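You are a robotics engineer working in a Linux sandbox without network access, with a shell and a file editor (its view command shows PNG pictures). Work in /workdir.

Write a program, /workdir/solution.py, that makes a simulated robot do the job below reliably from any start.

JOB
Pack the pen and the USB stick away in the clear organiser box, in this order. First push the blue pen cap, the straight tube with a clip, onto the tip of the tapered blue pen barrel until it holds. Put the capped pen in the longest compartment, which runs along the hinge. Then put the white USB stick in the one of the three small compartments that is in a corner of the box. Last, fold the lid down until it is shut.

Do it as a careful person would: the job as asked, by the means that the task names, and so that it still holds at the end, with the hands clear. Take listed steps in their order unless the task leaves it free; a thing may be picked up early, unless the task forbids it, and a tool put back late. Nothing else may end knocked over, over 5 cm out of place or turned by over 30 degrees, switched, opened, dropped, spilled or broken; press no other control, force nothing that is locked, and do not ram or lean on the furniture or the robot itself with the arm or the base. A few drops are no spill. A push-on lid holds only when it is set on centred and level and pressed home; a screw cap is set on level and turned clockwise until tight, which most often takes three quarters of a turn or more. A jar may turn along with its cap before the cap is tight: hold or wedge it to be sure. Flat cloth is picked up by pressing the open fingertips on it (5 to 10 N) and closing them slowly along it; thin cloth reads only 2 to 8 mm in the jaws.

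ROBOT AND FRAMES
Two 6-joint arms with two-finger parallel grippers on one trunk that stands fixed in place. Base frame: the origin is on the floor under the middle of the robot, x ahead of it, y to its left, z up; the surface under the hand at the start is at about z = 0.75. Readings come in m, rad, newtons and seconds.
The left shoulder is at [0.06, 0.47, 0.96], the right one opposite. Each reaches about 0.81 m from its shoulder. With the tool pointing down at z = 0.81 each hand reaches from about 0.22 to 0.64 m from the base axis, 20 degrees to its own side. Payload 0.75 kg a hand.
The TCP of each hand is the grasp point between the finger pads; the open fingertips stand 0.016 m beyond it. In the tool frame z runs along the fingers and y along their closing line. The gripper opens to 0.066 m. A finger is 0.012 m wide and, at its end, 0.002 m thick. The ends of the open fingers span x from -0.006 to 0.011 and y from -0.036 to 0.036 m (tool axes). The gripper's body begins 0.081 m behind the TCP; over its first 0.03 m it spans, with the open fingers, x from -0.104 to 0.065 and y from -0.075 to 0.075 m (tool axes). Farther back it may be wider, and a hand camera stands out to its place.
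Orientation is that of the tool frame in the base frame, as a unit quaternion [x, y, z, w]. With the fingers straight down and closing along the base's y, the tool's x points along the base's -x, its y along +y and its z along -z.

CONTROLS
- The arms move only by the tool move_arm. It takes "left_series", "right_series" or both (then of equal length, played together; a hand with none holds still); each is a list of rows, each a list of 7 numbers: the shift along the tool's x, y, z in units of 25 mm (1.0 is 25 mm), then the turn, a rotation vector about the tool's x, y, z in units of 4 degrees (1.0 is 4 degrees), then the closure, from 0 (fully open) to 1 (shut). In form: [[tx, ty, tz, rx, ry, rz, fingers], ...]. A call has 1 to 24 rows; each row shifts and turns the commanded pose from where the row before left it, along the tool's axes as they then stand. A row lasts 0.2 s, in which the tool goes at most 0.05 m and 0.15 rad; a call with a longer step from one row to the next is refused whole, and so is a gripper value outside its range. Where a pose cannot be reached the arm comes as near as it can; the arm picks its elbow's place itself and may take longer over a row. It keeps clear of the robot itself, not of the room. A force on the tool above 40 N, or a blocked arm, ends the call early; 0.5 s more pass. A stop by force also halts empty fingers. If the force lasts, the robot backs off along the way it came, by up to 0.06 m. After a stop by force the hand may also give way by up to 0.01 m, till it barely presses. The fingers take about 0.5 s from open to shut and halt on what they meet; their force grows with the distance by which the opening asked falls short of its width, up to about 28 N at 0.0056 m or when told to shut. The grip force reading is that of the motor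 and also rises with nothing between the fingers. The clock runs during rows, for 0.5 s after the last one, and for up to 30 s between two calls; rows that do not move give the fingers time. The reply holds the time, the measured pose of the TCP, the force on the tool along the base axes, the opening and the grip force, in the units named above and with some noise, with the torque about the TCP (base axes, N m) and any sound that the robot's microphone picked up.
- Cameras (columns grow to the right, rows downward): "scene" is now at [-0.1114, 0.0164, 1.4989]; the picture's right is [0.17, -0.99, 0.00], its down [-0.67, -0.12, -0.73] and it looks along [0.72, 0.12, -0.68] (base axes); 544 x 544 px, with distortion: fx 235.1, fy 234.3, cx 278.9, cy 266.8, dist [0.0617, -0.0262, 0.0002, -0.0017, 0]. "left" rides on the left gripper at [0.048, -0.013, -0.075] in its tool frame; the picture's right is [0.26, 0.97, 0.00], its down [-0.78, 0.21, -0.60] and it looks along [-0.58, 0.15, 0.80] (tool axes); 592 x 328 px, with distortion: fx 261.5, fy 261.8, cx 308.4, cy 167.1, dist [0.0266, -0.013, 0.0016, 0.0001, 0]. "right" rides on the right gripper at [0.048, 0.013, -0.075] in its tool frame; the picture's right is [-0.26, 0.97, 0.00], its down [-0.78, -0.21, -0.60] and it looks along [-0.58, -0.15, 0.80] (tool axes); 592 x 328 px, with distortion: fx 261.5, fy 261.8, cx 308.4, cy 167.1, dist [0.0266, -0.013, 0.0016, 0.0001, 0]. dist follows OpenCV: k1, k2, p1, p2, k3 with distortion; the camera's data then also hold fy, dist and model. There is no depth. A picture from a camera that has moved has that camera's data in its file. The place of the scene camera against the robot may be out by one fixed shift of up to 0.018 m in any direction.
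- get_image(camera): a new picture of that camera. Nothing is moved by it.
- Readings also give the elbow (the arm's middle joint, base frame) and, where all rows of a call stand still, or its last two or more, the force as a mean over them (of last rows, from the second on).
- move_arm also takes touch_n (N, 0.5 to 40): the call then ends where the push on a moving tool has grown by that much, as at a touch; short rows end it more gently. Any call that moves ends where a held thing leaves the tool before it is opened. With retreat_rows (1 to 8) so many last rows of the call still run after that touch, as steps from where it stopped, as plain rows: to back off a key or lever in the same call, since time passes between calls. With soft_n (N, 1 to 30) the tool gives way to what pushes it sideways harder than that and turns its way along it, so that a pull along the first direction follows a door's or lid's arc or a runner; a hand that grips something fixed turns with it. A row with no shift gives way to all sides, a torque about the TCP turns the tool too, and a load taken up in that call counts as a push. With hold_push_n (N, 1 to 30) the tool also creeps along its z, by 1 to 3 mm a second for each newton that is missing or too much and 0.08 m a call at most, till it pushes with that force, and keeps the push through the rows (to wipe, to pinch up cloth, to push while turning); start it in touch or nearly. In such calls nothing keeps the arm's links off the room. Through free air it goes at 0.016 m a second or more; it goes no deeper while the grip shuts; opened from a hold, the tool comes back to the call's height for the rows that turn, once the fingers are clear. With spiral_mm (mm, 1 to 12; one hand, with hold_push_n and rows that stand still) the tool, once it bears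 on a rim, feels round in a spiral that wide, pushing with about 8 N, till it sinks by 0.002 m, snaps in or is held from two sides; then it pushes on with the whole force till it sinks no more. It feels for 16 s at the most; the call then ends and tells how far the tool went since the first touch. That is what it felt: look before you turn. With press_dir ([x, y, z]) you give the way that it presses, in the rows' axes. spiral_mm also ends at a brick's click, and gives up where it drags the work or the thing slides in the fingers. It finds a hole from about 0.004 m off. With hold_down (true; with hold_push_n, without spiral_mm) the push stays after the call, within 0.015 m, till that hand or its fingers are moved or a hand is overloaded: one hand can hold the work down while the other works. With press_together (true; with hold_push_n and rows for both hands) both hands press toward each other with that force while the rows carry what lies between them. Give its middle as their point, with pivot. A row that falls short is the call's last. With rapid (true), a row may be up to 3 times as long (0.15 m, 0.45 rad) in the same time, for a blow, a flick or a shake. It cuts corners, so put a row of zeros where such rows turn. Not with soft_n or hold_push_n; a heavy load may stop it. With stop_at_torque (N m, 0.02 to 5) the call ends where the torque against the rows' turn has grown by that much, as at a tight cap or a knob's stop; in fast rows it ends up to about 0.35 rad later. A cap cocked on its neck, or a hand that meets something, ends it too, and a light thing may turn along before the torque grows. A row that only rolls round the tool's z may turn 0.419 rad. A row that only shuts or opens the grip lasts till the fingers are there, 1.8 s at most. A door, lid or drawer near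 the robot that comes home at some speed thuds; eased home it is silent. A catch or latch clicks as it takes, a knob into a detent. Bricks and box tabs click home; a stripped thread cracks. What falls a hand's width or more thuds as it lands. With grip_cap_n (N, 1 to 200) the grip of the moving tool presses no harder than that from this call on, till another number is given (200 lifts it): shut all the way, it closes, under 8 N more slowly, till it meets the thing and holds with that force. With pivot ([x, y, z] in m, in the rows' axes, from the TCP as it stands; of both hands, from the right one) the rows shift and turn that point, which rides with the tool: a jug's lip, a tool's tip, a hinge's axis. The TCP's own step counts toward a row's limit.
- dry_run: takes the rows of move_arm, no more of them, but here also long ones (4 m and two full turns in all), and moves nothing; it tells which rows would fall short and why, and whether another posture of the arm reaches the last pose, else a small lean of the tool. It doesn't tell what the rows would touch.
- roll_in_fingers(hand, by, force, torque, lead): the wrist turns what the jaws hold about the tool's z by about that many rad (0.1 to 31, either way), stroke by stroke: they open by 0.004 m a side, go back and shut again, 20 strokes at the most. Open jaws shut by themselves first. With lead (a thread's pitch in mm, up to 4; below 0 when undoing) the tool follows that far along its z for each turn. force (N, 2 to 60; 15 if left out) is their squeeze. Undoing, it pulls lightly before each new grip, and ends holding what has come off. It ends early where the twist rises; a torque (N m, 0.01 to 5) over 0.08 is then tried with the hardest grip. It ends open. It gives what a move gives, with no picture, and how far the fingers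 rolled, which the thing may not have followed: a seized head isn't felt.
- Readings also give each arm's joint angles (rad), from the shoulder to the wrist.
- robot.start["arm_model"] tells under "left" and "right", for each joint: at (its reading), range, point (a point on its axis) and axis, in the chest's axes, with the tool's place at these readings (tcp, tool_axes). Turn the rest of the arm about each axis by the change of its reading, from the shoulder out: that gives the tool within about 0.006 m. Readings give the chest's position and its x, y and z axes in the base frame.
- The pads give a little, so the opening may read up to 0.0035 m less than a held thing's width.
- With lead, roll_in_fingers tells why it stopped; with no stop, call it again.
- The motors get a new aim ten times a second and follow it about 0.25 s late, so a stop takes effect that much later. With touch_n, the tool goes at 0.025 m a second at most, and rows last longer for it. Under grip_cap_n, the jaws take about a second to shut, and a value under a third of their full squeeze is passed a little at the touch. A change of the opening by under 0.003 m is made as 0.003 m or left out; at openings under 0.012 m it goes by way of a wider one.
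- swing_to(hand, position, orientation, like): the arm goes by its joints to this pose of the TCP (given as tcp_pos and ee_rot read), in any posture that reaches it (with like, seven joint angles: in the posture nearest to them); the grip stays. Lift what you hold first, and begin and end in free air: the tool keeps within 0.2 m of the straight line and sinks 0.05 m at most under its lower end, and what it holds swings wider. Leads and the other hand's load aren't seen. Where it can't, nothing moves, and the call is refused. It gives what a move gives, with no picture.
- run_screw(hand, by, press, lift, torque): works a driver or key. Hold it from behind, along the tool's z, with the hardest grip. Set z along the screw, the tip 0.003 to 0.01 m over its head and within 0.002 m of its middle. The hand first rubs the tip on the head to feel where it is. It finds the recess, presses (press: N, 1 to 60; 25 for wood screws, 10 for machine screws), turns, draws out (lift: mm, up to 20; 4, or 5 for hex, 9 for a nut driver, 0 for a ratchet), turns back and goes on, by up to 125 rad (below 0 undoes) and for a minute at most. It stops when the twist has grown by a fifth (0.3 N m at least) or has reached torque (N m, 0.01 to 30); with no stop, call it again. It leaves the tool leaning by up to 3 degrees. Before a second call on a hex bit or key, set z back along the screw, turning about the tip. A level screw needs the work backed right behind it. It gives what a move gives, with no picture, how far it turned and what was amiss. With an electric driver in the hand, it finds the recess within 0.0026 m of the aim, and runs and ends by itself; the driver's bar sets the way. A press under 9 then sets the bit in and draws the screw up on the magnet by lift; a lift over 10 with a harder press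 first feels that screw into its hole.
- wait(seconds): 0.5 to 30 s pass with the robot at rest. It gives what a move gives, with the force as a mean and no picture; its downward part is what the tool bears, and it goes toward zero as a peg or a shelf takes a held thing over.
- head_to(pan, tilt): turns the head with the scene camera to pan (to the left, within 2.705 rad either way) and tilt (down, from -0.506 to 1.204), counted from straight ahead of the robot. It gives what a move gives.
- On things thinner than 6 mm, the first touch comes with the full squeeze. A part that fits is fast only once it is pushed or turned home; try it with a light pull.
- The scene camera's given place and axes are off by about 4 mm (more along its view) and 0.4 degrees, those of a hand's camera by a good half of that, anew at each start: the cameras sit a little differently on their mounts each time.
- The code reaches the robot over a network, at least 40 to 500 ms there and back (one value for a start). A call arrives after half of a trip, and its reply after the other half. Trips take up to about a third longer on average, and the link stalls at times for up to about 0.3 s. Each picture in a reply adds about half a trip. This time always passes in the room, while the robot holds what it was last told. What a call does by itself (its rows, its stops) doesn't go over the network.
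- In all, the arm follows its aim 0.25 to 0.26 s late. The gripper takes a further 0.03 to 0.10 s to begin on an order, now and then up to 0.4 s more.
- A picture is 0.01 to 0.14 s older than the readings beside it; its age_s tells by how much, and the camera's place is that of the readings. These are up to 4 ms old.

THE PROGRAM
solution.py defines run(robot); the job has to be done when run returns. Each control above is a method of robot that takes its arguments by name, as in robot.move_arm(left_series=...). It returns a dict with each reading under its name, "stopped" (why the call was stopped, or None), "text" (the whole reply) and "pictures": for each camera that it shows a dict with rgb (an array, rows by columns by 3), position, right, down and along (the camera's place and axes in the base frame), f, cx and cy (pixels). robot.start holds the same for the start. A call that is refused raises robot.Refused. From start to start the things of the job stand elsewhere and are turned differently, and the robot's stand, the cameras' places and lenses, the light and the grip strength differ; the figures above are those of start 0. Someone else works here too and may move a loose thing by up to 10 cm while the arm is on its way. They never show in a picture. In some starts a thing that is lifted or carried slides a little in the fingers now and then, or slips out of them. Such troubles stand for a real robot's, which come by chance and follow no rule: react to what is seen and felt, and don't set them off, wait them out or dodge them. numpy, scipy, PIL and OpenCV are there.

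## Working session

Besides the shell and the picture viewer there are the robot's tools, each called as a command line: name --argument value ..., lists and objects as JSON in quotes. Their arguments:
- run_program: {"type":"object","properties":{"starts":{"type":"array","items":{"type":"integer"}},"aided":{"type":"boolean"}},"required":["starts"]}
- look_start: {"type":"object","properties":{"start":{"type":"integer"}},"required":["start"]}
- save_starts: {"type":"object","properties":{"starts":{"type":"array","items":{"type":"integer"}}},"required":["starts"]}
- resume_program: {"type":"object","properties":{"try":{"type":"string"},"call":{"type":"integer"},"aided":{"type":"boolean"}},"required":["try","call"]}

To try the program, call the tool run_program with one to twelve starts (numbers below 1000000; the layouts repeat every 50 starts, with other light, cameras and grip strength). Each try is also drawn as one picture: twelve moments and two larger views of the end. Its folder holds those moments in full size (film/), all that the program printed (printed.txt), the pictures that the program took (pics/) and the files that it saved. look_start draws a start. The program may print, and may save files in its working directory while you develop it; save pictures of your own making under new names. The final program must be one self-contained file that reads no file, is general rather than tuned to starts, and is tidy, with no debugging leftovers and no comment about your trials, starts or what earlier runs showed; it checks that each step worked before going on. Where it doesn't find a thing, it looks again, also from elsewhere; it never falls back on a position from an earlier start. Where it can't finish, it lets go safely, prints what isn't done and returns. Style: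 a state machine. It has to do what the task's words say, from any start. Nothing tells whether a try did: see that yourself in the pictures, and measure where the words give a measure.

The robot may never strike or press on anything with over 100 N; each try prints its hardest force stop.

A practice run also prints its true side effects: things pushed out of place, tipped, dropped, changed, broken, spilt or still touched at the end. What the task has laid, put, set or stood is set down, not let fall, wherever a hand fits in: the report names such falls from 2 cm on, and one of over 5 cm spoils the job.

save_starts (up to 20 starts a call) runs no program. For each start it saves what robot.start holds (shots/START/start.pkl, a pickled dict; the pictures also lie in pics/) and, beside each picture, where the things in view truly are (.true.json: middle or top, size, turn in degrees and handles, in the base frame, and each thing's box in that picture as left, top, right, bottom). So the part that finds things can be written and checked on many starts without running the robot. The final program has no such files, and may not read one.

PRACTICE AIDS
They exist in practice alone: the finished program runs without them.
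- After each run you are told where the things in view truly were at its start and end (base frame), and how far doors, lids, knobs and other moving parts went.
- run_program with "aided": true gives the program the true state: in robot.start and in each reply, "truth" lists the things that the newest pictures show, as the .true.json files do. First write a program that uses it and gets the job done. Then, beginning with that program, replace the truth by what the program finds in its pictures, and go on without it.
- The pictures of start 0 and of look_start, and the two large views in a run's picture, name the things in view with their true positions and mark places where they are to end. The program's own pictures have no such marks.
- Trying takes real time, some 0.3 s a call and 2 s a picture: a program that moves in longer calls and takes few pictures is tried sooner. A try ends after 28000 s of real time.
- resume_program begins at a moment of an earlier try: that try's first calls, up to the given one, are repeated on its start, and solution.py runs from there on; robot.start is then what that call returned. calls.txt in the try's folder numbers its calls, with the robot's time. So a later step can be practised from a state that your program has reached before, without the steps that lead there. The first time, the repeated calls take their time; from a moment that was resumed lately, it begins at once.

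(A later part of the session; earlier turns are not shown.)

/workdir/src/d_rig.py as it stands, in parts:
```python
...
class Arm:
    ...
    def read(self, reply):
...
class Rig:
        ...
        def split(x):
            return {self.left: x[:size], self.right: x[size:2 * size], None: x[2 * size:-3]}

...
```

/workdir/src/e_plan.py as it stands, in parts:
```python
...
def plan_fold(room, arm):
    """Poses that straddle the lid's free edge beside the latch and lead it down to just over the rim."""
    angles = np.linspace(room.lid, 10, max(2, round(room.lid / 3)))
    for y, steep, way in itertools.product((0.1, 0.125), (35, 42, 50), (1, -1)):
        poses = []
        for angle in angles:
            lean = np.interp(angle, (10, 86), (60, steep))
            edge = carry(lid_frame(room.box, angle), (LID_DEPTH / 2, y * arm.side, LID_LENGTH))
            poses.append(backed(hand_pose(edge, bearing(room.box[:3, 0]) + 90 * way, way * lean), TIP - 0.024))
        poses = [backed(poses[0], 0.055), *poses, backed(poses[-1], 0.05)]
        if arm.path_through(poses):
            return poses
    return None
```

```bash
cd /workdir; cat src/f_job.py; cat rec.py; cat mk.sh; cat off.py; cat t8.py; cat mont.py; cat replay.py
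```

```text
# ---------------------------------------------------------------- the job

class State(enum.Enum):
    SURVEY = "measure the box"
    TAKE_CAP = "pick up the cap"
    TAKE_BARREL = "pick up the barrel"
    JOIN = "push the cap onto the barrel"
    TAKE_PEN = "pick up the capped pen"
    STOW_PEN = "put the pen in the long compartment"
    TAKE_STICK = "pick up the USB stick"
    STOW_STICK = "put the USB stick in the corner compartment"
    SHUT_LID = "shut the lid"
    DONE = "finish"


# Heading, roll and pitch of the left hand for its pictures of the box; the right hand mirrors them.
SURVEY_TURNS = [(225, 30, 40), (180, 30, -10), (135, 0, -10), (90, 0, -10), (45, -30, 40)]
CAP_ROLL, BARREL_ROLL = -28, -64
SEATED = 0.026  # how deep the barrel's tip is in the cap when the cap is home
ATTEMPTS = 7


class Job:
    """The state machine. Each state does one step and checks it; what is known then picks the next."""

    def __init__(self, robot):
        self.rig = Rig(robot)
        self.left, self.right = self.arms = self.rig.arms
        self.room = None
        self.done = set()
        self.setbacks = dict.fromkeys(State, 0)
        self.steps = {
            State.SURVEY: self.survey,
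            State.TAKE_CAP: lambda: self.take(CAP, [self.left], [0]),
            State.TAKE_BARREL: lambda: self.take(BARREL, [self.right], [0]),
            State.JOIN: self.join,
            State.TAKE_PEN: lambda: self.take(PEN, self.arms, [0, 180], LONG_COMPARTMENT),
            State.STOW_PEN: lambda: self.stow(PEN, LONG_COMPARTMENT),
            State.TAKE_STICK: lambda: self.take(STICK, self.arms, [0, 180], CORNER_COMPARTMENT),
            State.STOW_STICK: lambda: self.stow(STICK, CORNER_COMPARTMENT),
            State.SHUT_LID: self.shut_lid,
        }

    def next_state(self):
        if State.SURVEY not in self.done:
            return State.SURVEY
        if State.JOIN not in self.done:
            if self.left.held is not CAP:
                return State.TAKE_CAP
            return State.JOIN if self.right.held is BARREL else State.TAKE_BARREL
        if State.STOW_PEN not in self.done:
            return State.STOW_PEN if self.holder(PEN) else State.TAKE_PEN
        if State.STOW_STICK not in self.done:
            return State.STOW_STICK if self.holder(STICK) else State.TAKE_STICK
        return State.DONE if State.SHUT_LID in self.done else State.SHUT_LID

    def run(self):
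        while (state := self.next_state()) is not State.DONE:
            print(f"Next: {state.value}.")
            try:
                self.steps[state]()
                self.done.add(state)
            except Setback as setback:
                print(f"Setback: {setback}.")
                self.setbacks[state] += 1
                self.recover()
                if self.setbacks[state] >= ATTEMPTS:
                    return self.give_up()
        print("Done: the capped pen and the USB stick are in their compartments and the lid is shut.")

    # ------------------------------------------------------------ moving about

    def holder(self, piece):
        return next((arm for arm in self.arms if arm.held is piece), None)

    def other(self, arm):
        return self.right if arm is self.left else self.left

    def go(self, arm, pose):
        end = arm.joints_for(pose)
        if end is None:
            raise Setback(f"the {arm.name} arm can't reach {pose[:3, 3].round(3)}")
        self.rig.travel({arm: route(self.room, arm, end)})

    def stand_aside(self, arm):
        """Out of the other hand's way and out of the scene camera's view; low, with a piece in hand."""
        end = parked(arm)
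        if arm.held:
            options = [(abs(turned) + 500 * abs(y - 0.3), [hand_pose((0.25, y * arm.side, TABLE + 0.055),
                                                                       bearing(arm.pose[:3, 0]) + turned)])
                       for y in (0.3, 0.26) for turned in (0, 30, -30)]
            poses = first_feasible(self.room, arm, options, arm.points, 0.01)
            end = end if poses is None else arm.joints_for(poses[0])
        if np.abs(end - arm.q).max() > 0.08:
            self.rig.travel({arm: route(self.room, arm, end)})

    def draw_back(self, arm):
        """Back along the fingers till the hand is free of the table and the box."""
        for distance in np.arange(0.03, 0.11, 0.02):
            pose = backed(arm.pose, distance)
            if self.room.clearance(carry(pose, arm.points)) > 0.012:
                break
        self.rig.line({arm: pose}, step=0.012, free=False)

    def check_holds(self, *arms):
        for arm in arms:
            piece = arm.held
            if not arm.still_holds():
                raise Setback(f"the {piece.name} is not in the fingers")

    def recover(self):
        """After a setback: see what is still held, and free both hands."""
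        self.rig.take(self.rig.robot.wait(seconds=1))
        for arm in self.arms if self.room else ():
            arm.still_holds()
            if np.abs(parked(arm) - arm.q).max() > 0.15:
                with contextlib.suppress(Setback):
                    self.draw_back(arm)
        for arm in self.arms if self.room else ():
            with contextlib.suppress(Setback):
                self.stand_aside(arm)
            arm.still_holds()

    def give_up(self):
        for arm in self.arms if self.room else ():
            with contextlib.suppress(Setback):
                if arm.still_holds():
                    self.put_down(arm)
                self.stand_aside(arm)
        missing = [state.value for state in (State.JOIN, State.STOW_PEN, State.STOW_STICK, State.SHUT_LID)
                   if state not in self.done]
        print("Not done: " + "; ".join(missing) + ".")

    # ------------------------------------------------------------ looking

    def survey(self):
        """Find the box, then calibrate arms and cameras on pictures of it from many sides."""
        rig, attempt = self.rig, self.setbacks[State.SURVEY]
        rig.travel({arm: np.linspace(arm.q, parked(arm), 11) for arm in self.arms})
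        rig.take(rig.robot.head_to(pan=0.35 * ((attempt + 1) % 3 - 1), tilt=0.9 - 0.05 * attempt))
        views = [rig.look()]
        place, support = find_box(views[0])
        if support < 55:
            raise Setback("the box is not to be seen")
        self.room = Room(place, 90)
        for arm in self.arms:
            target = carry(self.room.box, (-0.01, 0.015 * (arm.side - 1), RIM))
            for heading, roll, pitch in SURVEY_TURNS:
                hand = hand_pose((0, 0, 0), heading * arm.side, roll * arm.side, pitch)
                options = [(k, [shifted(aimed(arm, hand, target, (0, 0.1, 1), 0.33), [-0.02 * k, 0.02 * k * arm.side, 0])])
                           for k in range(4)]
                poses = first_feasible(self.room, arm, options, arm.points, 0.04)
                if poses:
                    self.go(arm, poses[0])
                    view = rig.look(arm)
                    if aim_at_box(view, self.room.box, 9).support(self.room.box) > 60:
                        views.append(view)
            self.stand_aside(arm)
        if min(sum(view.arm is arm for view in views) for arm in self.arms) < 3:
            raise Setback("too few pictures show the box")
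        place, supports = rig.calibrate(views, place)
        print("DBG cal", place, supports)
        if np.median(supports) < 70:
            raise Setback("the pictures of the box don't agree")
        angles = np.arange(30, 140)
        scores = lid_scores(views, flat_frame(*place), angles)
        self.room = Room(place, angles[scores.argmax()])
        print("DBG lid", self.room.lid, (scores[::6] * 1000).round())

    def check_box(self):
        """Look whether the box is still in its place, and return the picture."""
        view = self.rig.look()
        place, support = refit_box(view, self.room.place)
        print("DBG box", place - self.room.place, support)
        if support < 45:
            for arm in self.arms:
                self.stand_aside(arm)
            view = self.rig.look()
            place, support = find_box(view)
            if support < 55:
                raise Setback("the box is not to be seen")
        if np.linalg.norm((place - self.room.place) * [1, 1, 0.15]) > 0.003:
            self.room = Room(place, self.room.lid)
        return view

    def patches_near(self, view, piece, place):
        return sorted(find_patches(view, piece, place - 0.15, place + 0.15, self.room), key=lambda p: p.misfit(piece))

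    def locate(self, piece, arms):
        """The pose of a lying piece, from a hand picture taken where the scene camera hints at it."""
        for arm in self.arms:
            self.stand_aside(arm)
        hints = find_patches(self.check_box(), piece, (0.17, -0.55), (0.66, 0.55), self.room)
        hints.sort(key=lambda p: p.misfit(piece) + 10 * min(math.dist(p.centre, arm.chain.points[1]) for arm in arms))
        print("DBG hints", [(p.centre[:2].round(3), round(p.misfit(piece), 1)) for p in hints])
        places = [patch.centre for patch in hints if patch.misfit(piece) < 3.5][:4]
        places += [np.array([x, y, TABLE]) for x, y in ((0.2, 0.0), (0.2, 0.2), (0.2, -0.2))]
        places += [carry(self.room.box, (x, y, 0)) for x, y in ((0, -0.1), (0, 0.1), (0, -0.25), (0, 0.25))]
        seen = []
        while places and len(seen) < 14:
            place = places.pop(0)
            if any(math.dist(place, earlier) < 0.015 for earlier in seen):
                continue
            seen.append(place)
            view = self.look_at(place, arms)
            for patch in reversed(self.patches_near(view, piece, place) if view else []):
                print("DBG patch", patch.centre, round(patch.length, 4), round(patch.girth, 4), round(patch.misfit(piece), 2))
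                if math.dist(patch.centre, place) > 0.025:
                    if patch.misfit(piece) < 1.3:
                        places.insert(0, patch.centre)
                    else:
                        places.append(patch.centre)
                elif patch.misfit(piece) < 1 and patch.misfit(piece) <= min(patch.misfit(kind) for kind in (CAP, BARREL)):
                    return lying_pose(view, piece, patch)
        raise Setback(f"the {piece.name} is not to be found")

    def look_at(self, place, arms):
        """A picture from above the place by a free hand, one of these arms' if it can be."""
        for arm in sorted(self.arms, key=lambda arm: (arm not in arms, math.dist(place, arm.chain.points[1]))):
            pose = plan_look(self.room, arm, place)
            if pose is not None:
                if arm.held:
                    self.stand_aside(self.other(arm))
                    self.put_down(arm)
                self.stand_aside(self.other(arm))
                if arm.closure:
                    self.rig.fingers(arm, FULL_OPENING)
                self.go(arm, pose)
                return self.rig.look(arm)
        return None

    def measure_grips(self, arms):
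        """Fit how each arm holds its piece to pictures from all their cameras.

        Returns the pieces' poses, as the left arm has them where two arms take part.
        """
        views = {arm: self.rig.look(arm) for arm in arms}
        doubt = np.r_[np.tile([0.004, 0.0006, 0.0025, 0.02, 0.09, 0.012], len(arms)), [0.003] * 3]
        pads = frame((0, 0, TIP - 0.006))

        def grip(x, arm):
            change = x[6 * arms.index(arm):][:6]
            return pads @ frame(change[:3], turn(change[3:])) @ np.linalg.inv(pads) @ arm.grip

        def pose(x, arm, seen_by):
            return shifted(views[arm].hand @ grip(x, arm), x[-3:] * (seen_by.side - arm.side) / 2)

        def misses(x):
            return np.concatenate([*(0.5 * match.misses(pose(x, *pair)) for pair, match in matches.items()), x / doubt])

        x = np.zeros(len(doubt))
        for reach, search in ((6, 22), (5, 0), (3, 0)):
            matches = {(arm, seen_by): OutlineMatch(views[seen_by], arm.held, pose(x, arm, seen_by), reach, search)
                       for arm in arms for seen_by in arms}
            x = robust_fit(misses, x)
        supports = {pair: match.support(pose(x, *pair)) for pair, match in matches.items()}
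        print("DBG grips", (x * 1000).round(1), list(supports.values()))
        if min(supports[arm, arm] for arm in arms) < 12:
            return None
        poses = {arm: pose(x, arm, arms[0]) for arm in arms}
        for arm in arms:
            arm.grip = grip(x, arm)
        return poses

    # ------------------------------------------------------------ taking and putting down

    def take(self, piece, arms, turns, compartment=None):
        """Pick the piece up; if it lies badly for these arms, move it to a better place first."""
        lying = self.locate(piece, arms)
        print("DBG lying", lying[:3, 3], bearing(lying[:3, 0]))
        if compartment is not None and self.lies_in(compartment, piece, lying):
            self.done.add(State.STOW_PEN if piece is PEN else State.STOW_STICK)
            return
        plans = []
        for arm, turned in itertools.product(arms, turns):
            poses = plan_take(self.room, arm, piece, lying, [turned])
            if poses:
                onward = (0,) if compartment is None else plan_stow(
                    self.room, arm, piece, np.linalg.inv(poses[-1]) @ lying, compartment)
                if onward:
                    plans.append((onward[0] + 60 * (1 + poses[-1][2, 2]) ** 0.5
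                                  + 2 * abs(arm.joints_for(poses[-1])[5] - arm.joints_for(onward[1][0])[5]
                                            if compartment is not None else 0), arm, poses))
        if plans:
            self.pick_up(*min(plans, key=lambda plan: plan[0])[1:], piece, lying)
            return
        for arm in sorted(self.arms, key=lambda arm: math.dist(lying[:3, 3], arm.chain.points[1])):
            poses = plan_take(self.room, arm, piece, lying, [0, 180])
            if poses:
                if arm.held:
                    self.stand_aside(self.other(arm))
                    self.put_down(arm)
                self.pick_up(arm, poses, piece, lying)
                self.put_down(arm)
                raise Setback(f"the {piece.name} had to be laid elsewhere first")
        raise Setback(f"the {piece.name} lies where the fingers can't get at it")

    def lies_in(self, compartment, piece, lying):
        ends = carry(np.linalg.inv(self.room.box) @ lying, np.outer((-0.4, 0.4), (piece.length, 0, 0)))[:, :2]
        return bool(np.all((ends > compartment[0]) & (ends < compartment[1])))

    def pick_up(self, arm, poses, piece, lying):
        rig = self.rig
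        above, near, on = poses
        self.stand_aside(self.other(arm))
        if arm.closure:
            rig.fingers(arm, FULL_OPENING)
        self.go(arm, above)
        middle = carry(lying, (piece.span.mean(), 0, 0))
        patches = self.patches_near(rig.look(arm), piece, middle)
< truncated lines 312-360 >
...th + LET_GO, piece, arm.grip), 0.008)
        if poses is None:
            raise Setback(f"there is no place to lay the {piece.name}")
        self.go(arm, poses[0])
        self.set_down(arm, poses)

    def stow(self, piece, compartment):
        """Lay the held piece in the compartment, and look that it is there."""
        arm = self.holder(piece)
        self.stand_aside(self.other(arm))
        self.check_box()
        for first in (True, False):
            plan = plan_stow(self.room, arm, piece, arm.grip, compartment)
            if plan is None:
                self.put_down(arm)
                raise Setback(f"the {piece.name} doesn't go in as it is held")
            print("DBG stow", arm.name, plan[0], self.room.clearance(carry(plan[1][-1], hand_points(piece.width + LET_GO, piece, arm.grip))))
            self.go(arm, plan[1][0])
            self.check_holds(arm)
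            before = carry(arm.grip, piece.body())
            self.measure_grips([arm])
            if np.abs(carry(arm.grip, piece.body()) - before).max() < 0.002:
                break
        lying = self.set_down(arm, plan[1])
        self.rig.look(arm)
        view = self.look_at(lying[:3, 3], [arm])
        for patch in self.patches_near(view, piece, lying[:3, 3]):
            print("DBG stowed", patch.centre, patch.length, patch.girth, patch.misfit(piece))
        self.stand_aside(arm)
        self.rig.look()

    # ------------------------------------------------------------ capping the pen

    def pair_poses(self, mouth, depth, aside=0.0):
        """The hands' poses with the cap's mouth at that place and the barrel's tip that deep in it."""
        cap = frame(mouth - [CAP.length / 2, 0, 0], spin("x", CAP_ROLL))
        barrel = frame(mouth + [BARREL.length / 2 - depth, 0, 0], spin("z", 180) @ spin("x", BARREL_ROLL))
        barrel = shifted(barrel, aside * unit(barrel[:3, 2] - cap[:3, 2]))
        return {self.left: cap @ np.linalg.inv(self.left.grip), self.right: barrel @ np.linalg.inv(self.right.grip)}

    def joining_place(self):
        for z, x, y in itertools.product(np.arange(0.82, 0.9, 0.015), (0.28, 0.265, 0.3), (0.04, 0.0)):
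            mouth = np.array([x, y, z])
            stages = [self.pair_poses(mouth, *stage) for stage in ((0.0, 0.06), (0.024, 0.026), (-0.008,), (SEATED,))]
            if all(first_feasible(self.room, arm, [(0, [stage[arm] for stage in stages])], arm.points, 0.012)
                   for arm in self.arms):
                return mouth
        raise Setback("there is no room to join the pen")

    def tip_in_cap(self, poses):
        """The barrel's tip from the cap's mouth, in the cap's axes; x is its depth."""
        tip = carry(np.linalg.inv(poses[self.left]) @ poses[self.right], (BARREL.length / 2, 0, 0))
        return (tip - [CAP.length / 2, 0, 0]) * [-1, 1, 1]

    def join(self):
        """Hold the pieces side by side to measure them, line them up, slide them together and press."""
        rig, left, right = self.rig, self.left, self.right
        mouth = self.joining_place()
        print("DBG mouth", mouth)
        apart = self.pair_poses(mouth, 0.0, 0.06)
        self.go(right, apart[right])
        self.go(left, apart[left])
        self.check_holds(left, right)
        for arm in self.arms:
            self.measure_grips([arm])
        for _ in range(3):
            rig.line(self.pair_poses(mouth, 0.024, 0.026), step=0.01, within=0.002)
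            self.check_holds(left, right)
            poses = self.measure_grips([left, right])
            if poses is None:
                raise Setback("the pieces can't be made out in the fingers")
            offset = (right.pose @ right.grip - poses[right])[:3, 3]

            def goals(depth, aside=0.0):
                hands = self.pair_poses(mouth, depth, aside)
                return {left: hands[left], right: shifted(hands[right], offset)}

            rig.line(goals(-0.008, 0.026), step=0.01)
            rig.line(goals(-0.006), step=0.01, within=0.0008)
            self.check_holds(left, right)
            heads = [carry(arm.grip, (arm.held.length / 2, 0, 0)) for arm in self.arms]
            for arm in self.arms:
                self.measure_grips([arm])
            if all(math.dist(head, carry(arm.grip, (arm.held.length / 2, 0, 0))) < 0.0015
                   for head, arm in zip(heads, self.arms)):
                break
            rig.line(goals(-0.012, 0.026), step=0.01)
        try:
            self.push_home(goals)
        except Setback:
            rig.line({right: shifted(right.pose, [0.035, 0, 0])}, step=0.006, free=False)
            raise
        self.done.add(State.JOIN)
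        self.hand_over()

    def push_home(self, goals):
        rig, left, right = self.rig, self.left, self.right
        rig.sounds.clear()
        for depth in (0.008, 0.02):
            hands = goals(depth)
            rig.line(hands, step=0.002, free=False)
            short = gap(hands[right], right.pose)[0] - gap(hands[left], left.pose)[0]
            print("DBG in", depth, [(gap(hands[arm], arm.pose) * 1000).round(1) for arm in self.arms])
            self.check_holds(left, right)
            if short > 0.005:
                raise Setback("the tip caught on the cap's mouth")
        poses = self.measure_grips([left, right])
        print("DBG tip", poses and self.tip_in_cap(poses))
        if poses and np.linalg.norm(self.tip_in_cap(poses)[1:]) > 0.006:
            raise Setback("the tip missed the cap's mouth")
        hands = goals(SEATED)
        rig.line(hands, step=0.002, free=False)
        mouth = carry(left.pose @ left.grip, (CAP.length / 2, 0, 0))
        for force in range(4, 31, 2):
            if rig.heard("snap"):
                break
            rig.press(hands, mouth, {arm: np.array([force * arm.side, 0, 0]) for arm in self.arms})
            closer = gap(hands[left], left.pose)[0] - gap(hands[right], right.pose)[0]
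            print("DBG press", force, closer, left.force, right.force)
            if closer > 0.008:
                break
        rig.press({arm: arm.pose for arm in self.arms}, mouth, {arm: np.array([arm.side, 0, 0]) for arm in self.arms})
        poses = self.measure_grips([left, right])
        print("DBG seated", poses and self.tip_in_cap(poses))
        if not rig.heard("snap") or rig.heard("pop"):
            raise Setback("the cap did not snap on")

    def hand_over(self):
        """Leave the capped pen to the hand that can best lay it in the box."""
        grips = {self.left: self.left.grip @ np.linalg.inv(CAP_IN_PEN),
                 self.right: self.right.grip @ np.linalg.inv(BARREL_IN_PEN)}
        plans = {arm: plan_stow(self.room, arm, PEN, grips[arm], LONG_COMPARTMENT) for arm in self.arms}
        print("DBG plans", [plan and plan[0] for plan in plans.values()])
        keeper = min(self.arms, key=lambda arm: plans[arm][0] if plans[arm] else math.inf)
        giver = self.other(keeper)
        self.rig.fingers(giver, 0.035)
        keeper.held, keeper.grip, giver.held = PEN, grips[keeper], None
        self.rig.line({giver: backed(giver.pose, 0.06)}, step=0.012, free=False)
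        self.check_holds(keeper)

    # ------------------------------------------------------------ the lid

    def shut_lid(self):
        rig = self.rig
        for arm in self.arms:
            self.stand_aside(arm)
        self.check_box()
        edge = carry(lid_frame(self.room.box, self.room.lid), (0, 0, LID_LENGTH))
        for arm in sorted(self.arms, key=lambda arm: math.dist(edge, arm.chain.points[1])):
            poses = plan_fold(self.room, arm)
            if poses:
                break
        else:
            raise Setback("the lid is out of reach")
        rig.fingers(arm, 0.05)
        self.go(arm, poses[0])
        rig.line({arm: poses[0]}, within=0.003)
        rig.look(arm)
        rig.line({arm: poses[1]}, step=0.01, free=False)
        for first in range(2, len(poses) - 1, 5):
            rig.look(arm)
            rig.look()
            rig.play({arm: arm.path_through(poses[first:min(first + 5, len(poses) - 1)], arm.q)}, free=False)
            print("DBG fold", (gap(poses[min(first + 4, len(poses) - 2)], arm.pose) * 1000).round(1), arm.force)
        rig.look(arm)
        rig.look()
        rig.line({arm: poses[-1]}, step=0.004, free=False)
        rig.look(arm)
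        self.room = Room(self.room.place, 15)
        self.stand_aside(arm)
        rig.look()


def run(robot):
    Job(robot).run()

# ---- development recorder ----
import pickle as _pk, builtins as _bi, traceback as _tb
LOG=[]; CALLS=[]; _out=[]; TAG=['']
def print(*a,**k):
    if str(a[0]).startswith('Next'): TAG[0]=a[0][6:26]
    _out.append('[%d] '%len(CALLS)+' '.join(str(x) for x in a))
class _Rec:
    def __init__(s,r):
        s._r=r; s.start=r.start; s.Refused=r.Refused; s._old=[]
        if 'RESUME' in globals():
            s.start,s._old=_pk.load(open('/workdir/runs/%s/calls.pkl'%RESUME[0],'rb')); s._old=s._old[:RESUME[1]]
            s._pics=_pk.load(open('/workdir/runs/%s/log.pkl'%RESUME[0],'rb'))
        s._last=s.start
    def _call(s,n,k):
        i=len(CALLS)
        if i>=len(s._old): return getattr(s._r,n)(**k)
        assert s._old[i][0]==n,(i,n,s._old[i][0])
        if 'refused' in s._old[i][2]: raise s.Refused(s._old[i][2]['refused'])
        return dict(s._old[i][2],pictures={l['cam']:l['pic'] for l in s._pics if l['call']==i+1})
    def __getattr__(s,n):
        def g(**k):
            try: r=s._call(n,k)
            except s._r.Refused as e:
                CALLS.append((n,k,{'refused':str(e)})); print('REFUSED',n,e); raise
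            CALLS.append((n,k,{a:b for a,b in r.items() if a!='pictures'}))
            if r.get('stopped'): print('STOPPED',r['stopped'])
            for line in r.get('text','').split('\n'):
                if not line.startswith(('t:','left_','right_','chest','head','left joints','right joints','taken')): print('TEXT',line)
            if 't' in r: s._last=r
            for c,p in r.get('pictures',{}).items():
                LOG.append(dict(tag=TAG[0],cam=c,pic=p,call=len(CALLS),read={a:b for a,b in s._last.items() if a not in('pictures','text')},truth=r.get('truth')))
            return r
        return g
_look=Rig.look
def _look2(self,arm=None):
    v=_look(self,arm); LOG[-1].update(pose=v.pose,hand=getattr(v,'hand',None)); return v
Rig.look=_look2
_run=run
def run(robot):
    np.set_printoptions(suppress=True,precision=4,linewidth=200)
    rec=_Rec(robot)
    try: _run(rec)
    except Exception: print(_tb.format_exc()); _bi.print(_tb.format_exc()[-600:])
    finally:
        _pk.dump(LOG,open('log.pkl','wb')); _pk.dump((rec.start,CALLS),open('calls.pkl','wb')); open('out.txt','w').write('\n'.join(_out)+'\n')
        _bi.print('\n'.join([l for l in _out if 'DBG' not in l and 'Next' not in l])[-500:])
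#!/bin/bash
cd /workdir; cat src/*.py "$@" rec.py > solution.py; python3 -m py_compile solution.py && wc -l solution.py
import pickle,sys,numpy as np
np.set_printoptions(suppress=True,precision=4,linewidth=200)
import glob
src=''.join(open(f).read() for f in sorted(glob.glob('src/*.py')))
exec(compile(src,'src','exec'))
def mm(x): return np.round(np.array(x)*1000,1)
class Fake:
    def __init__(s,n=0): s.start=pickle.load(open(f'shots/{n}/start.pkl','rb'))
BOXES=[(x,y,0.) for x in(.457,.507) for y in(.02,.07,.12)]
from mont import mont
def vw(l):
    v=View(l['pic']); v.pose=l['pose']; v.hand=l['hand']; return v
def strip(v,c,ax,L=.05,W=.012,res=.0002):
    side=unit(np.cross(ax,c-v.pose[:3,3]))
    s=np.arange(-L,L,res); t=np.arange(-W,W,res)
    P=c+s[None,:,None]*ax+t[:,None,None]*side
    px=v.project(P).astype(np.float32)
    return cv2.remap(v.rgb,px[...,0],px[...,1],cv2.INTER_CUBIC)
from off import *
import json,time
job=Job(Fake(0)); L,R=job.arms
for b in BOXES:
    room=job.room=Room(np.array(b),86); out=[]; t0=time.time()
    for arm,P,lying in((L,CAP,frame((b[0]-.198,b[1]+.08,.7568))),(R,BARREL,frame((b[0]-.167,b[1]-.07,.756),spin('z',180)))):
        lk=plan_look(room,arm,lying[:3,3]); ps=plan_take(room,arm,P,lying,[0]); 
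        out.append((lk is not None and round(np.degrees(np.arccos(unit(carry(lk,arm.mount[:3,3])-lying[:3,3])[2]))),ps and ps[-1][:3,2].round(2)))
        arm.held=P; arm.grip=np.linalg.inv(ps[-1])@lying
    print(b,out,job.joining_place())
    for arm,g in((L,L.grip@np.linalg.inv(CAP_IN_PEN)),(R,R.grip@np.linalg.inv(BARREL_IN_PEN))):
        p=plan_stow(room,arm,PEN,g,LONG_COMPARTMENT)
        f=plan_fold(room,arm)
        print('   ',arm.name,p and (round(p[0],1),p[1][-1][:3,2].round(2),mm(carry(np.linalg.inv(room.box)@p[1][-1]@g,[0,0,0])),mm(room.clearance(carry(p[1][-1],hand_points(PEN.width+LET_GO,PEN,g))))),'fold',f and (f[1][:3,2].round(2),f[1][:3,0].round(1),np.array(arm.path_through(f))[[0,-1],3:].round(1).tolist()))
    print('   t',time.time()-t0)
for n in range(30):
    T={t['name']:t for t in json.load(open(f'shots/{n}/pics/000_scene.true.json'))['things']}
    room=Room(np.r_[T['organiser box']['centre'][:2],0],86); u=T['wide USB stick']; lying=frame((*u['centre'][:2],.7555),spin('z',u['yaw'])); out=[]
    for turned in(0,180):
        ps=plan_take(room,R,STICK,lying,[turned])
        if not ps: out.append(None); continue
        g=np.linalg.inv(ps[-1])@lying; p=plan_stow(room,R,STICK,g,CORNER_COMPARTMENT)
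        out.append((round(np.degrees(np.arccos(-ps[-1][2,2]))),float(mm(room.clearance(carry(ps[-1],hand_points(.038))))),p and (round(p[0]),float(mm(room.clearance(carry(p[1][-1],hand_points(.031,STICK,g))))))))
    print(n,out)
import pickle,cv2,numpy as np,sys
def mont(ims,cols,out='v/m.png',scale=1.0,labels=None):
    ims=[cv2.resize(i,None,fx=scale,fy=scale,interpolation=cv2.INTER_CUBIC if scale>1 else cv2.INTER_AREA) for i in ims]
    H=max(i.shape[0] for i in ims); W=max(i.shape[1] for i in ims)
    M=np.zeros((H*((len(ims)+cols-1)//cols),W*cols,3),np.uint8)
    for k,i in enumerate(ims):
        i=i.copy()
        if i.ndim==2: i=np.dstack([i]*3)
        cv2.putText(i,str(labels[k] if labels else k),(4,16),0,0.55,(255,255,0),1,cv2.LINE_AA)
        M[k//cols*H:k//cols*H+i.shape[0],k%cols*W:k%cols*W+i.shape[1]]=i
    cv2.imwrite(out,M[:,:,::-1])
if __name__=='__main__':
    L=pickle.load(open(f'runs/{sys.argv[1]}/log.pkl','rb'))
    idx=eval(sys.argv[2]); idx=[i for i in idx if i<len(L)]
    mont([L[i]['pic']['rgb'] for i in idx],int(sys.argv[3]),scale=float(sys.argv[4]) if len(sys.argv)>4 else 1,labels=[f"{i} {L[i]['cam'][0]} {L[i]['tag']}" for i in idx])
# offline replay of a recorded run with the current solution.py:  python3 replay.py RUN [ncalls]
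import sys,os,pickle
run_=sys.argv[1]; n=int(sys.argv[2]) if len(sys.argv)>2 else 10**6
g={}; exec(compile(open('/workdir/solution.py').read(),'solution.py','exec'),g)
g['RESUME']=(run_,n)
class R:
    start=None
    class Refused(Exception): pass
os.makedirs('/workdir/runs/replay',exist_ok=True); os.chdir('/workdir/runs/replay'); g['run'](R())
```

```bash
cd /workdir; sed -n 305,365p src/f_job.py; ls runs; cat shots/0/pics/000_scene.true.json | head -120
```

```text
        above, near, on = poses
        self.stand_aside(self.other(arm))
        if arm.closure:
            rig.fingers(arm, FULL_OPENING)
        self.go(arm, above)
        middle = carry(lying, (piece.span.mean(), 0, 0))
        patches = self.patches_near(rig.look(arm), piece, middle)
        print("DBG again", [((p.centre - middle).round(4), round(p.misfit(piece), 2)) for p in patches])
        if not any(math.dist(patch.centre, middle) < 0.005 and abs(patch.axis @ lying[:3, 0]) > 0.98 for patch in patches):
            raise Setback(f"the {piece.name} is no longer where it was")
        rig.fingers(arm, piece.width + PLAY)
        rig.line({arm: near})
        rig.line({arm: backed(on, 0.006)}, step=0.008, within=0.0015)
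        rig.line({arm: on}, step=0.003, within=0.001, free=False)
        print("DBG on", (gap(on, arm.pose) * 1000).round(1))
        grip = np.linalg.inv(arm.pose) @ lying
        rig.fingers(arm, 0)
        print("DBG opening", arm.opening, arm.squeeze)
        arm.held, arm.grip = piece, frame(grip[:3, 3] * [1, 0, 1], (np.linalg.inv(on) @ lying)[:3, :3])
        try:
            self.check_holds(arm)
        except Setback:
            rig.fingers(arm, piece.width + PLAY)
            raise
        self.draw_back(arm)
        self.check_holds(arm)

    def set_down(self, arm, poses):
        """Lower the piece from the first pose to the last, let go, and come up the same way."""
        rig, piece = self.rig, arm.held
        rig.line({arm: poses[0]}, within=0.0015)
        self.check_holds(arm)
        rig.line({arm: poses[-1]}, step=0.006, within=0.0015, free=False)
        print("DBG down", (gap(poses[-1], arm.pose) * 1000).round(1), arm.force)
        self.check_holds(arm)
        if arm.pose[2, 3] - poses[-1][2, 3] > 0.008:
            raise Setback(f"something is in the way of the {piece.name}")
        lying = arm.pose @ arm.grip
        rig.fingers(arm, arm.opening + LET_GO)
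        arm.held = None
        rig.line({arm: poses[0]}, step=0.008, free=False)
        return lying

    def put_down(self, arm):
        """Lay the piece on a free spot before the box, in reach of both arms and with its head to the other piece."""
        piece, view = arm.held, self.rig.look()
        others = [patch.centre for kind in (CAP, STICK)
                  for patch in find_patches(view, kind, (0.2, -0.3), (0.45, 0.3), self.room)]
        options = []
        for x, y, turned in itertools.product((0.24, 0.27), np.arange(-0.12, 0.17, 0.03), (0, 30, -30, 60, -60, 180)):
            lying = frame((x, y, TABLE), spin("z", (0 if piece is CAP else 180) + turned))
            hand = lowered(lying @ np.linalg.inv(arm.grip), arm.points, TABLE + 0.002)
            crowded = sum(max(0.0, 0.09 - math.dist(other, lying[:3, 3])) for other in others)
            options.append((abs(y - (0.12 if piece is CAP else -0.03)) + 10 * crowded + abs(turned) / 300,
                            [backed(hand, 0.05), hand]))
        poses = first_feasible(self.room, arm, options, hand_points(piece.width + LET_GO, piece, arm.grip), 0.008)
        if poses is None:
            raise Setback(f"there is no place to lay the {piece.name}")
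        self.go(arm, poses[0])
        self.set_down(arm, poses)

003_start0
004_start0
004_start5
005_start0
006_start9
007_start0
008_start0
009_start0
replay
{"time_s": 0.0, "things": [{"name": "pen barrel", "centre": [0.29, 0.0, 0.756], "size": [0.012, 0.012, 0.076], "yaw": -90.0, "tilt": 90, "foot_top_z": [0.75, 0.762], "box": [305, 339, 309, 360]}, {"name": "organiser's long back compartment", "top": [0.504, 0.018, 0.752], "size": [0.231, 0.096], "yaw": -90.0}, {"name": "wide USB stick", "centre": [0.364, -0.149, 0.755], "size": [0.061, 0.024, 0.011], "yaw": -48.0, "tilt": 0, "foot_top_z": [0.75, 0.761], "box": [345, 332, 361, 344]}, {"name": "organiser's right small compartment", "top": [0.411, -0.056, 0.752], "size": [0.082, 0.086], "yaw": -90.0}, {"name": "organiser lid", "centre": [0.564, 0.07, 0.904], "handles": [[0.549, 0.036, 1.004]], "moves": "turns", "axis": [0.0, 1.0, 0.0], "pivot": [0.561, 0.07, 0.803], "now": 86.0, "shut_open": [0.0, 191.0], "box": [254, 237, 347, 283]}, {"name": "organiser latch", "centre": [0.543, 0.07, 1.01], "handles": [[0.537, 0.07, 1.013]], "moves": "turns", "axis": [0.0, 1.0, 0.0], "pivot": [0.552, 0.07, 1.006], "now": 26.0, "shut_open": [0.0, 80.0]}, {"name": "pen cap", "centre": [0.259, 0.15, 0.758], "size": [0.014, 0.016, 0.062], "yaw": -90.0, "tilt": 90, "foot_top_z": [0.75, 0.766], "box": [257, 341, 265, 360]}, {"name": "organiser box", "centre": [0.457, 0.07, 0.777], "size": [0.341, 0.196, 0.055], "yaw": -90.0, "tilt": 0, "foot_top_z": [0.75, 0.805], "box": [242, 275, 341, 334]}]}
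```

View /workdir/start0/pics/000_scene.png

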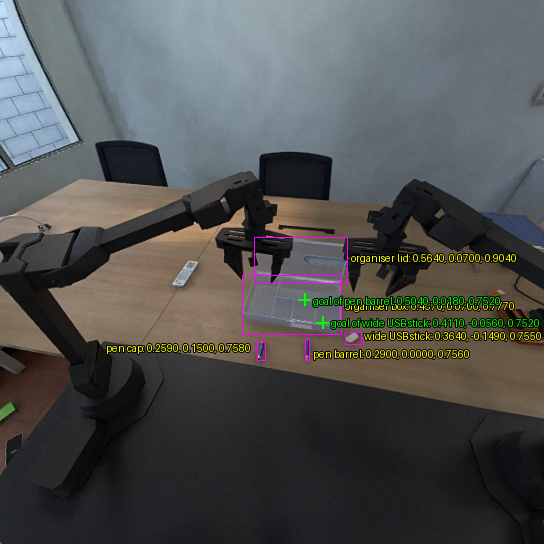

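```bash
cd /workdir; sed -i 's/bearing(room.box\[:3, 0\]) + 90 \* way, way \* lean)/bearing(room.box[:3, 0]) + 90 * way, -way * lean)/' src/e_plan.py; python3 - <<'E'
s=open('t8.py').read().split('for n in range(30)')[0]
exec(s)
E
./mk.sh
```

```text
(0.457, 0.02, 0.0) [(6, array([ 0., -0., -1.])), (6, array([ 0.,  0., -1.]))] [0.265 0.    0.82 ]
    left (np.float64(15.2), array([ 0.42,  0.  , -0.91]), array([ 63. , -36.2,  16. ]), np.float64(3.8)) fold (array([ 0.57, -0.  , -0.82]), array([0., 1., 0.]), [[-0.5, 1.2, -0.7], [-1.4, 1.0, 0.8]])
    right (np.float64(12.1), array([ 0.09,  0.  , -1.  ]), array([ 51. , -99.5,  11.8]), np.float64(4.1)) fold (array([ 0.57,  0.  , -0.82]), array([ 0., -1.,  0.]), [[-0.5, 1.3, -0.7], [-1.4, 1.0, 0.7]])
   t 1.67579984664917
(0.457, 0.07, 0.0) [(6, array([ 0., -0., -1.])), (6, array([ 0.,  0., -1.]))] [0.265 0.04  0.82 ]
    left (np.float64(15.2), array([ 0.42, -0.  , -0.91]), array([63. , -4.5, 16. ]), np.float64(3.8)) fold (array([ 0.57, -0.  , -0.82]), array([0., 1., 0.]), [[-0.4, 1.1, -0.7], [-1.5, 1.0, 0.9]])
    right (np.float64(15.1), array([ 0.09,  0.1 , -0.99]), array([ 51. , -99.5,  17.6]), np.float64(4.1)) fold (array([ 0.77,  0.  , -0.64]), array([ 0., -1.,  0.]), [[-0.8, 1.1, -0.4], [-1.3, 1.1, 0.6]])
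   t 1.783628225326538
(0.457, 0.12, 0.0) [(6, array([ 0., -0., -1.])), (6, array([ 0.,  0., -1.]))] [0.265 0.04  0.82 ]
    left (np.float64(15.2), array([ 0.42, -0.  , -0.91]), array([ 63. , -67.8,  16. ]), np.float64(3.8)) fold (array([ 0.57, -0.  , -0.82]), array([0., 1., 0.]), [[-0.4, 1.0, -0.8], [-1.6, 0.9, 1.0]])
    right (np.float64(19.2), array([ 0.42,  0.09, -0.9 ]), array([ 63. , -99.5,  18.2]), np.float64(3.4)) fold None
   t 1.8326454162597656
(0.507, 0.02, 0.0) [(6, array([ 0., -0., -1.])), (6, array([ 0.,  0., -1.]))] [0.28 0.04 0.82]
    left (np.float64(18.6), array([ 0.42, -0.09, -0.9 ]), array([63. , -4.5, 19.6]), np.float64(3.6)) fold (array([ 0.57, -0.  , -0.82]), array([0., 1., 0.]), [[-0.4, 1.3, -0.8], [-1.5, 0.9, 0.8]])
    right (np.float64(15.1), array([ 0.09,  0.1 , -0.99]), array([ 51. , -99.5,  17.6]), np.float64(4.1)) fold (array([ 0.67,  0.  , -0.74]), array([ 0., -1.,  0.]), [[-0.5, 1.2, -0.7], [-1.4, 1.0, 0.7]])
   t 1.38134765625
(0.507, 0.07, 0.0) [(6, array([ 0., -0., -1.])), (6, array([ 0.,  0., -1.]))] [0.28 0.04 0.82]
    left (np.float64(15.2), array([ 0.42,  0.  , -0.91]), array([ 63. , -36.2,  16. ]), np.float64(3.8)) fold (array([ 0.57, -0.  , -0.82]), array([0., 1., 0.]), [[-0.4, 1.1, -0.9], [-1.6, 0.9, 0.9]])
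    right (np.float64(18.6), array([ 0.5 ,  0.  , -0.87]), array([ 71. , -99.5,  16. ]), np.float64(2.8)) fold (array([ 0.77,  0.  , -0.64]), array([ 0., -1.,  0.]), [[-0.7, 1.1, -0.6], [-1.4, 1.0, 0.6]])
   t 1.3261003494262695
(0.507, 0.12, 0.0) [(6, array([ 0., -0., -1.])), (6, array([ 0.,  0., -1.]))] [0.28 0.04 0.82]
    left (np.float64(15.2), array([ 0.42, -0.  , -0.91]), array([ 63. , -36.2,  16. ]), np.float64(3.8)) fold (array([ 0.57, -0.  , -0.82]), array([0., 1., 0.]), [[-0.4, 1.0, -0.9], [-1.8, 0.9, 1.0]])
    right (np.float64(31.8), array([ 0.5 ,  0.09, -0.86]), array([ 39. , -99.5,  18.9]), np.float64(-0.6)) fold None
   t 1.399496078491211
1468 solution.py
```

run_program --starts '[1]'

```text
start 1: the program ran to its end; ended at 202 s after 110 calls; force stops 0; side effects: none; picture: runs/010_start1/film.png
truly, at the start (base frame, m): pen barrel middle [0.29, 0.0, 0.756], turned -90.0 degrees; organiser's long back compartment top [0.504, 0.018, 0.752], turned -90.0 degrees; wide USB stick middle [0.37, -0.248, 0.755], turned -55.0 degrees; organiser's right small compartment top [0.411, -0.056, 0.752], turned -90.0 degrees; organiser lid middle [0.564, 0.07, 0.904], turned to 86.0 degrees (shut 0.0, open 191.0); organiser latch middle [0.543, 0.07, 1.01], turned to 26.0 degrees (shut 0.0, open 80.0); pen cap middle [0.259, 0.15, 0.758], turned -90.0 degrees; organiser box middle [0.457, 0.07, 0.777], turned -90.0 degrees
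truly, at the end (base frame, m): pen barrel middle [0.29, 0.0, 0.756], turned -90.0 degrees; organiser's long back compartment top [0.504, 0.018, 0.752], turned -90.0 degrees; wide USB stick middle [0.37, -0.248, 0.755], turned -55.0 degrees; organiser's right small compartment top [0.411, -0.056, 0.752], turned -90.0 degrees; organiser lid middle [0.564, 0.07, 0.904], turned to 86.0 degrees (shut 0.0, open 191.0); pen cap middle [0.259, 0.15, 0.758], turned -90.0 degrees; organiser box middle [0.457, 0.07, 0.777], turned -90.0 degrees
truly, parts that move: organiser lid turns from 0 (shut) to 191 (open) degrees: 86 at the start, 86 to 86 on the way, 86 at the end; organiser latch turns from 0 (shut) to 80 (open) degrees: 26 at the start, 26 to 26 on the way, 26 at the end
 the pen cap is no longer where it was.
[67] Setback: the pen cap is no longer where it was.
[75] Setback: the pen cap is no longer where it was.
[83] Setback: the pen cap is no longer where it was.
[91] Setback: the pen cap is no longer where it was.
[99] Setback: the pen cap is no longer where it was.
[107] Setback: the pen cap is no longer where it was.
[110] Not done: push the cap onto the barrel; put the pen in the long compartment; put the USB stick in the corner compartment; shut the lid.
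```

```bash
cd /workdir; head -60 runs/010_start1/out.txt; python3 mont.py 010_start1 "range(11,17)" 2
```

```text
[0] Next: measure the box.
[27] Setback: too few pictures show the box.
[28] Next: measure the box.
[53] DBG cal [0.4623 0.082  0.0043] [132, 143, 64, 71, 120, 63, 111, 55, 125]
[53] DBG lid 30 [21. 15. 16. 12. 12. 13. 12. 11. 10. 16. 11.  9.  9.  9.  9. 10. 10. 10. 10.]
[53] Next: pick up the cap.
[55] DBG box [ 0.0003 -0.0001 -0.0028] 137
[55] DBG hints [(array([0.271, 0.16 ]), 0.2), (array([0.302, 0.011]), 1.0)]
[57] DBG patch [0.2649 0.1526 0.757 ] 0.048 0.0127 0.13
[57] DBG lying [0.2617 0.1526 0.7568] 0.7679088282238254
[59] DBG again [(array([0.006 , 0.0016, 0.0002]), 0.2), (array([ 0.0382, -0.146 ,  0.0002]), 1.9)]
[59] Setback: the pen cap is no longer where it was.
[62] Next: pick up the cap.
[63] DBG box [ 0.0001 -0.     -0.002 ] 142
[63] DBG hints [(array([0.271, 0.16 ]), 0.1), (array([0.302, 0.011]), 1.0)]
[65] DBG patch [0.2643 0.1552 0.757 ] 0.048 0.0127 0.12
[65] DBG lying [0.2611 0.1552 0.7568] 1.0817453020165846
[67] DBG again [(array([ 0.0066, -0.0006,  0.0002]), 0.23), (array([ 0.0414, -0.147 ,  0.0002]), 2.73)]
[67] Setback: the pen cap is no longer where it was.
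[70] Next: pick up the cap.
[71] DBG box [ 0.     -0.0003 -0.0016] 137
[71] DBG hints [(array([0.271, 0.16 ]), 0.1), (array([0.302, 0.011]), 1.1)]
[73] DBG patch [0.2644 0.1556 0.757 ] 0.048 0.0126 0.16
[73] DBG lying [0.2612 0.1555 0.7568] 0.9001674242603579
[75] DBG again [(array([ 0.006 , -0.0008,  0.0002]), 0.21), (array([ 0.0413, -0.1473,  0.0002]), 2.88)]
[75] Setback: the pen cap is no longer where it was.
[78] Next: pick up the cap.
[79] DBG box [ 0.0003 -0.0003 -0.003 ] 136
[79] DBG hints [(array([0.271, 0.16 ]), 0.2), (array([0.302, 0.011]), 1.1)]
[81] DBG patch [0.2644 0.1555 0.757 ] 0.048 0.0127 0.14
[81] DBG lying [0.2612 0.1554 0.7568] 0.8057234294967784
[83] DBG again [(array([ 0.0058, -0.0007,  0.0002]), 0.24), (array([ 0.0413, -0.1472,  0.0002]), 2.83)]
[83] Setback: the pen cap is no longer where it was.
[86] Next: pick up the cap.
[87] DBG box [ 0.0002  0.     -0.0007] 140
[87] DBG hints [(array([0.271, 0.16 ]), 0.1), (array([0.302, 0.011]), 1.0), (array([ 0.497, -0.541]), 3.8)]
[89] DBG patch [0.2649 0.1555 0.757 ] 0.0481 0.0127 0.13
[89] DBG lying [0.2617 0.1554 0.7568] 0.8261852651762207
[91] DBG again [(array([ 0.0055, -0.0008,  0.0002]), 0.19), (array([ 0.0408, -0.1472,  0.0002]), 2.83)]
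[91] Setback: the pen cap is no longer where it was.
[94] Next: pick up the cap.
[95] DBG box [ 0.0003 -0.0002 -0.003 ] 138
[95] DBG hints [(array([0.271, 0.16 ]), 0.1), (array([0.302, 0.011]), 1.0)]
[97] DBG patch [0.2643 0.1557 0.757 ] 0.0481 0.0128 0.09
[97] DBG lying [0.2611 0.1556 0.7568] 0.6380840173624478
[99] DBG again [(array([ 0.006 , -0.0011,  0.0002]), 0.18), (array([ 0.0408, -0.1474,  0.0002]), 2.94)]
[99] Setback: the pen cap is no longer where it was.
[102] Next: pick up the cap.
[103] DBG box [ 0.0002 -0.0002 -0.0028] 141
[103] DBG hints [(array([0.271, 0.16 ]), 0.1), (array([0.302, 0.011]), 1.0)]
[105] DBG patch [0.2643 0.1556 0.757 ] 0.0481 0.0125 0.2
[105] DBG lying [0.2611 0.1555 0.7568] 0.522477496951082
[107] DBG again [(array([ 0.0066, -0.0009,  0.0002]), 0.17), (array([ 0.0403, -0.1472,  0.0002]), 2.76)]
[107] Setback: the pen cap is no longer where it was.
[110] Not done: push the cap onto the barrel; put the pen in the long compartment; put the USB stick in the corner compartment; shut the lid.
```

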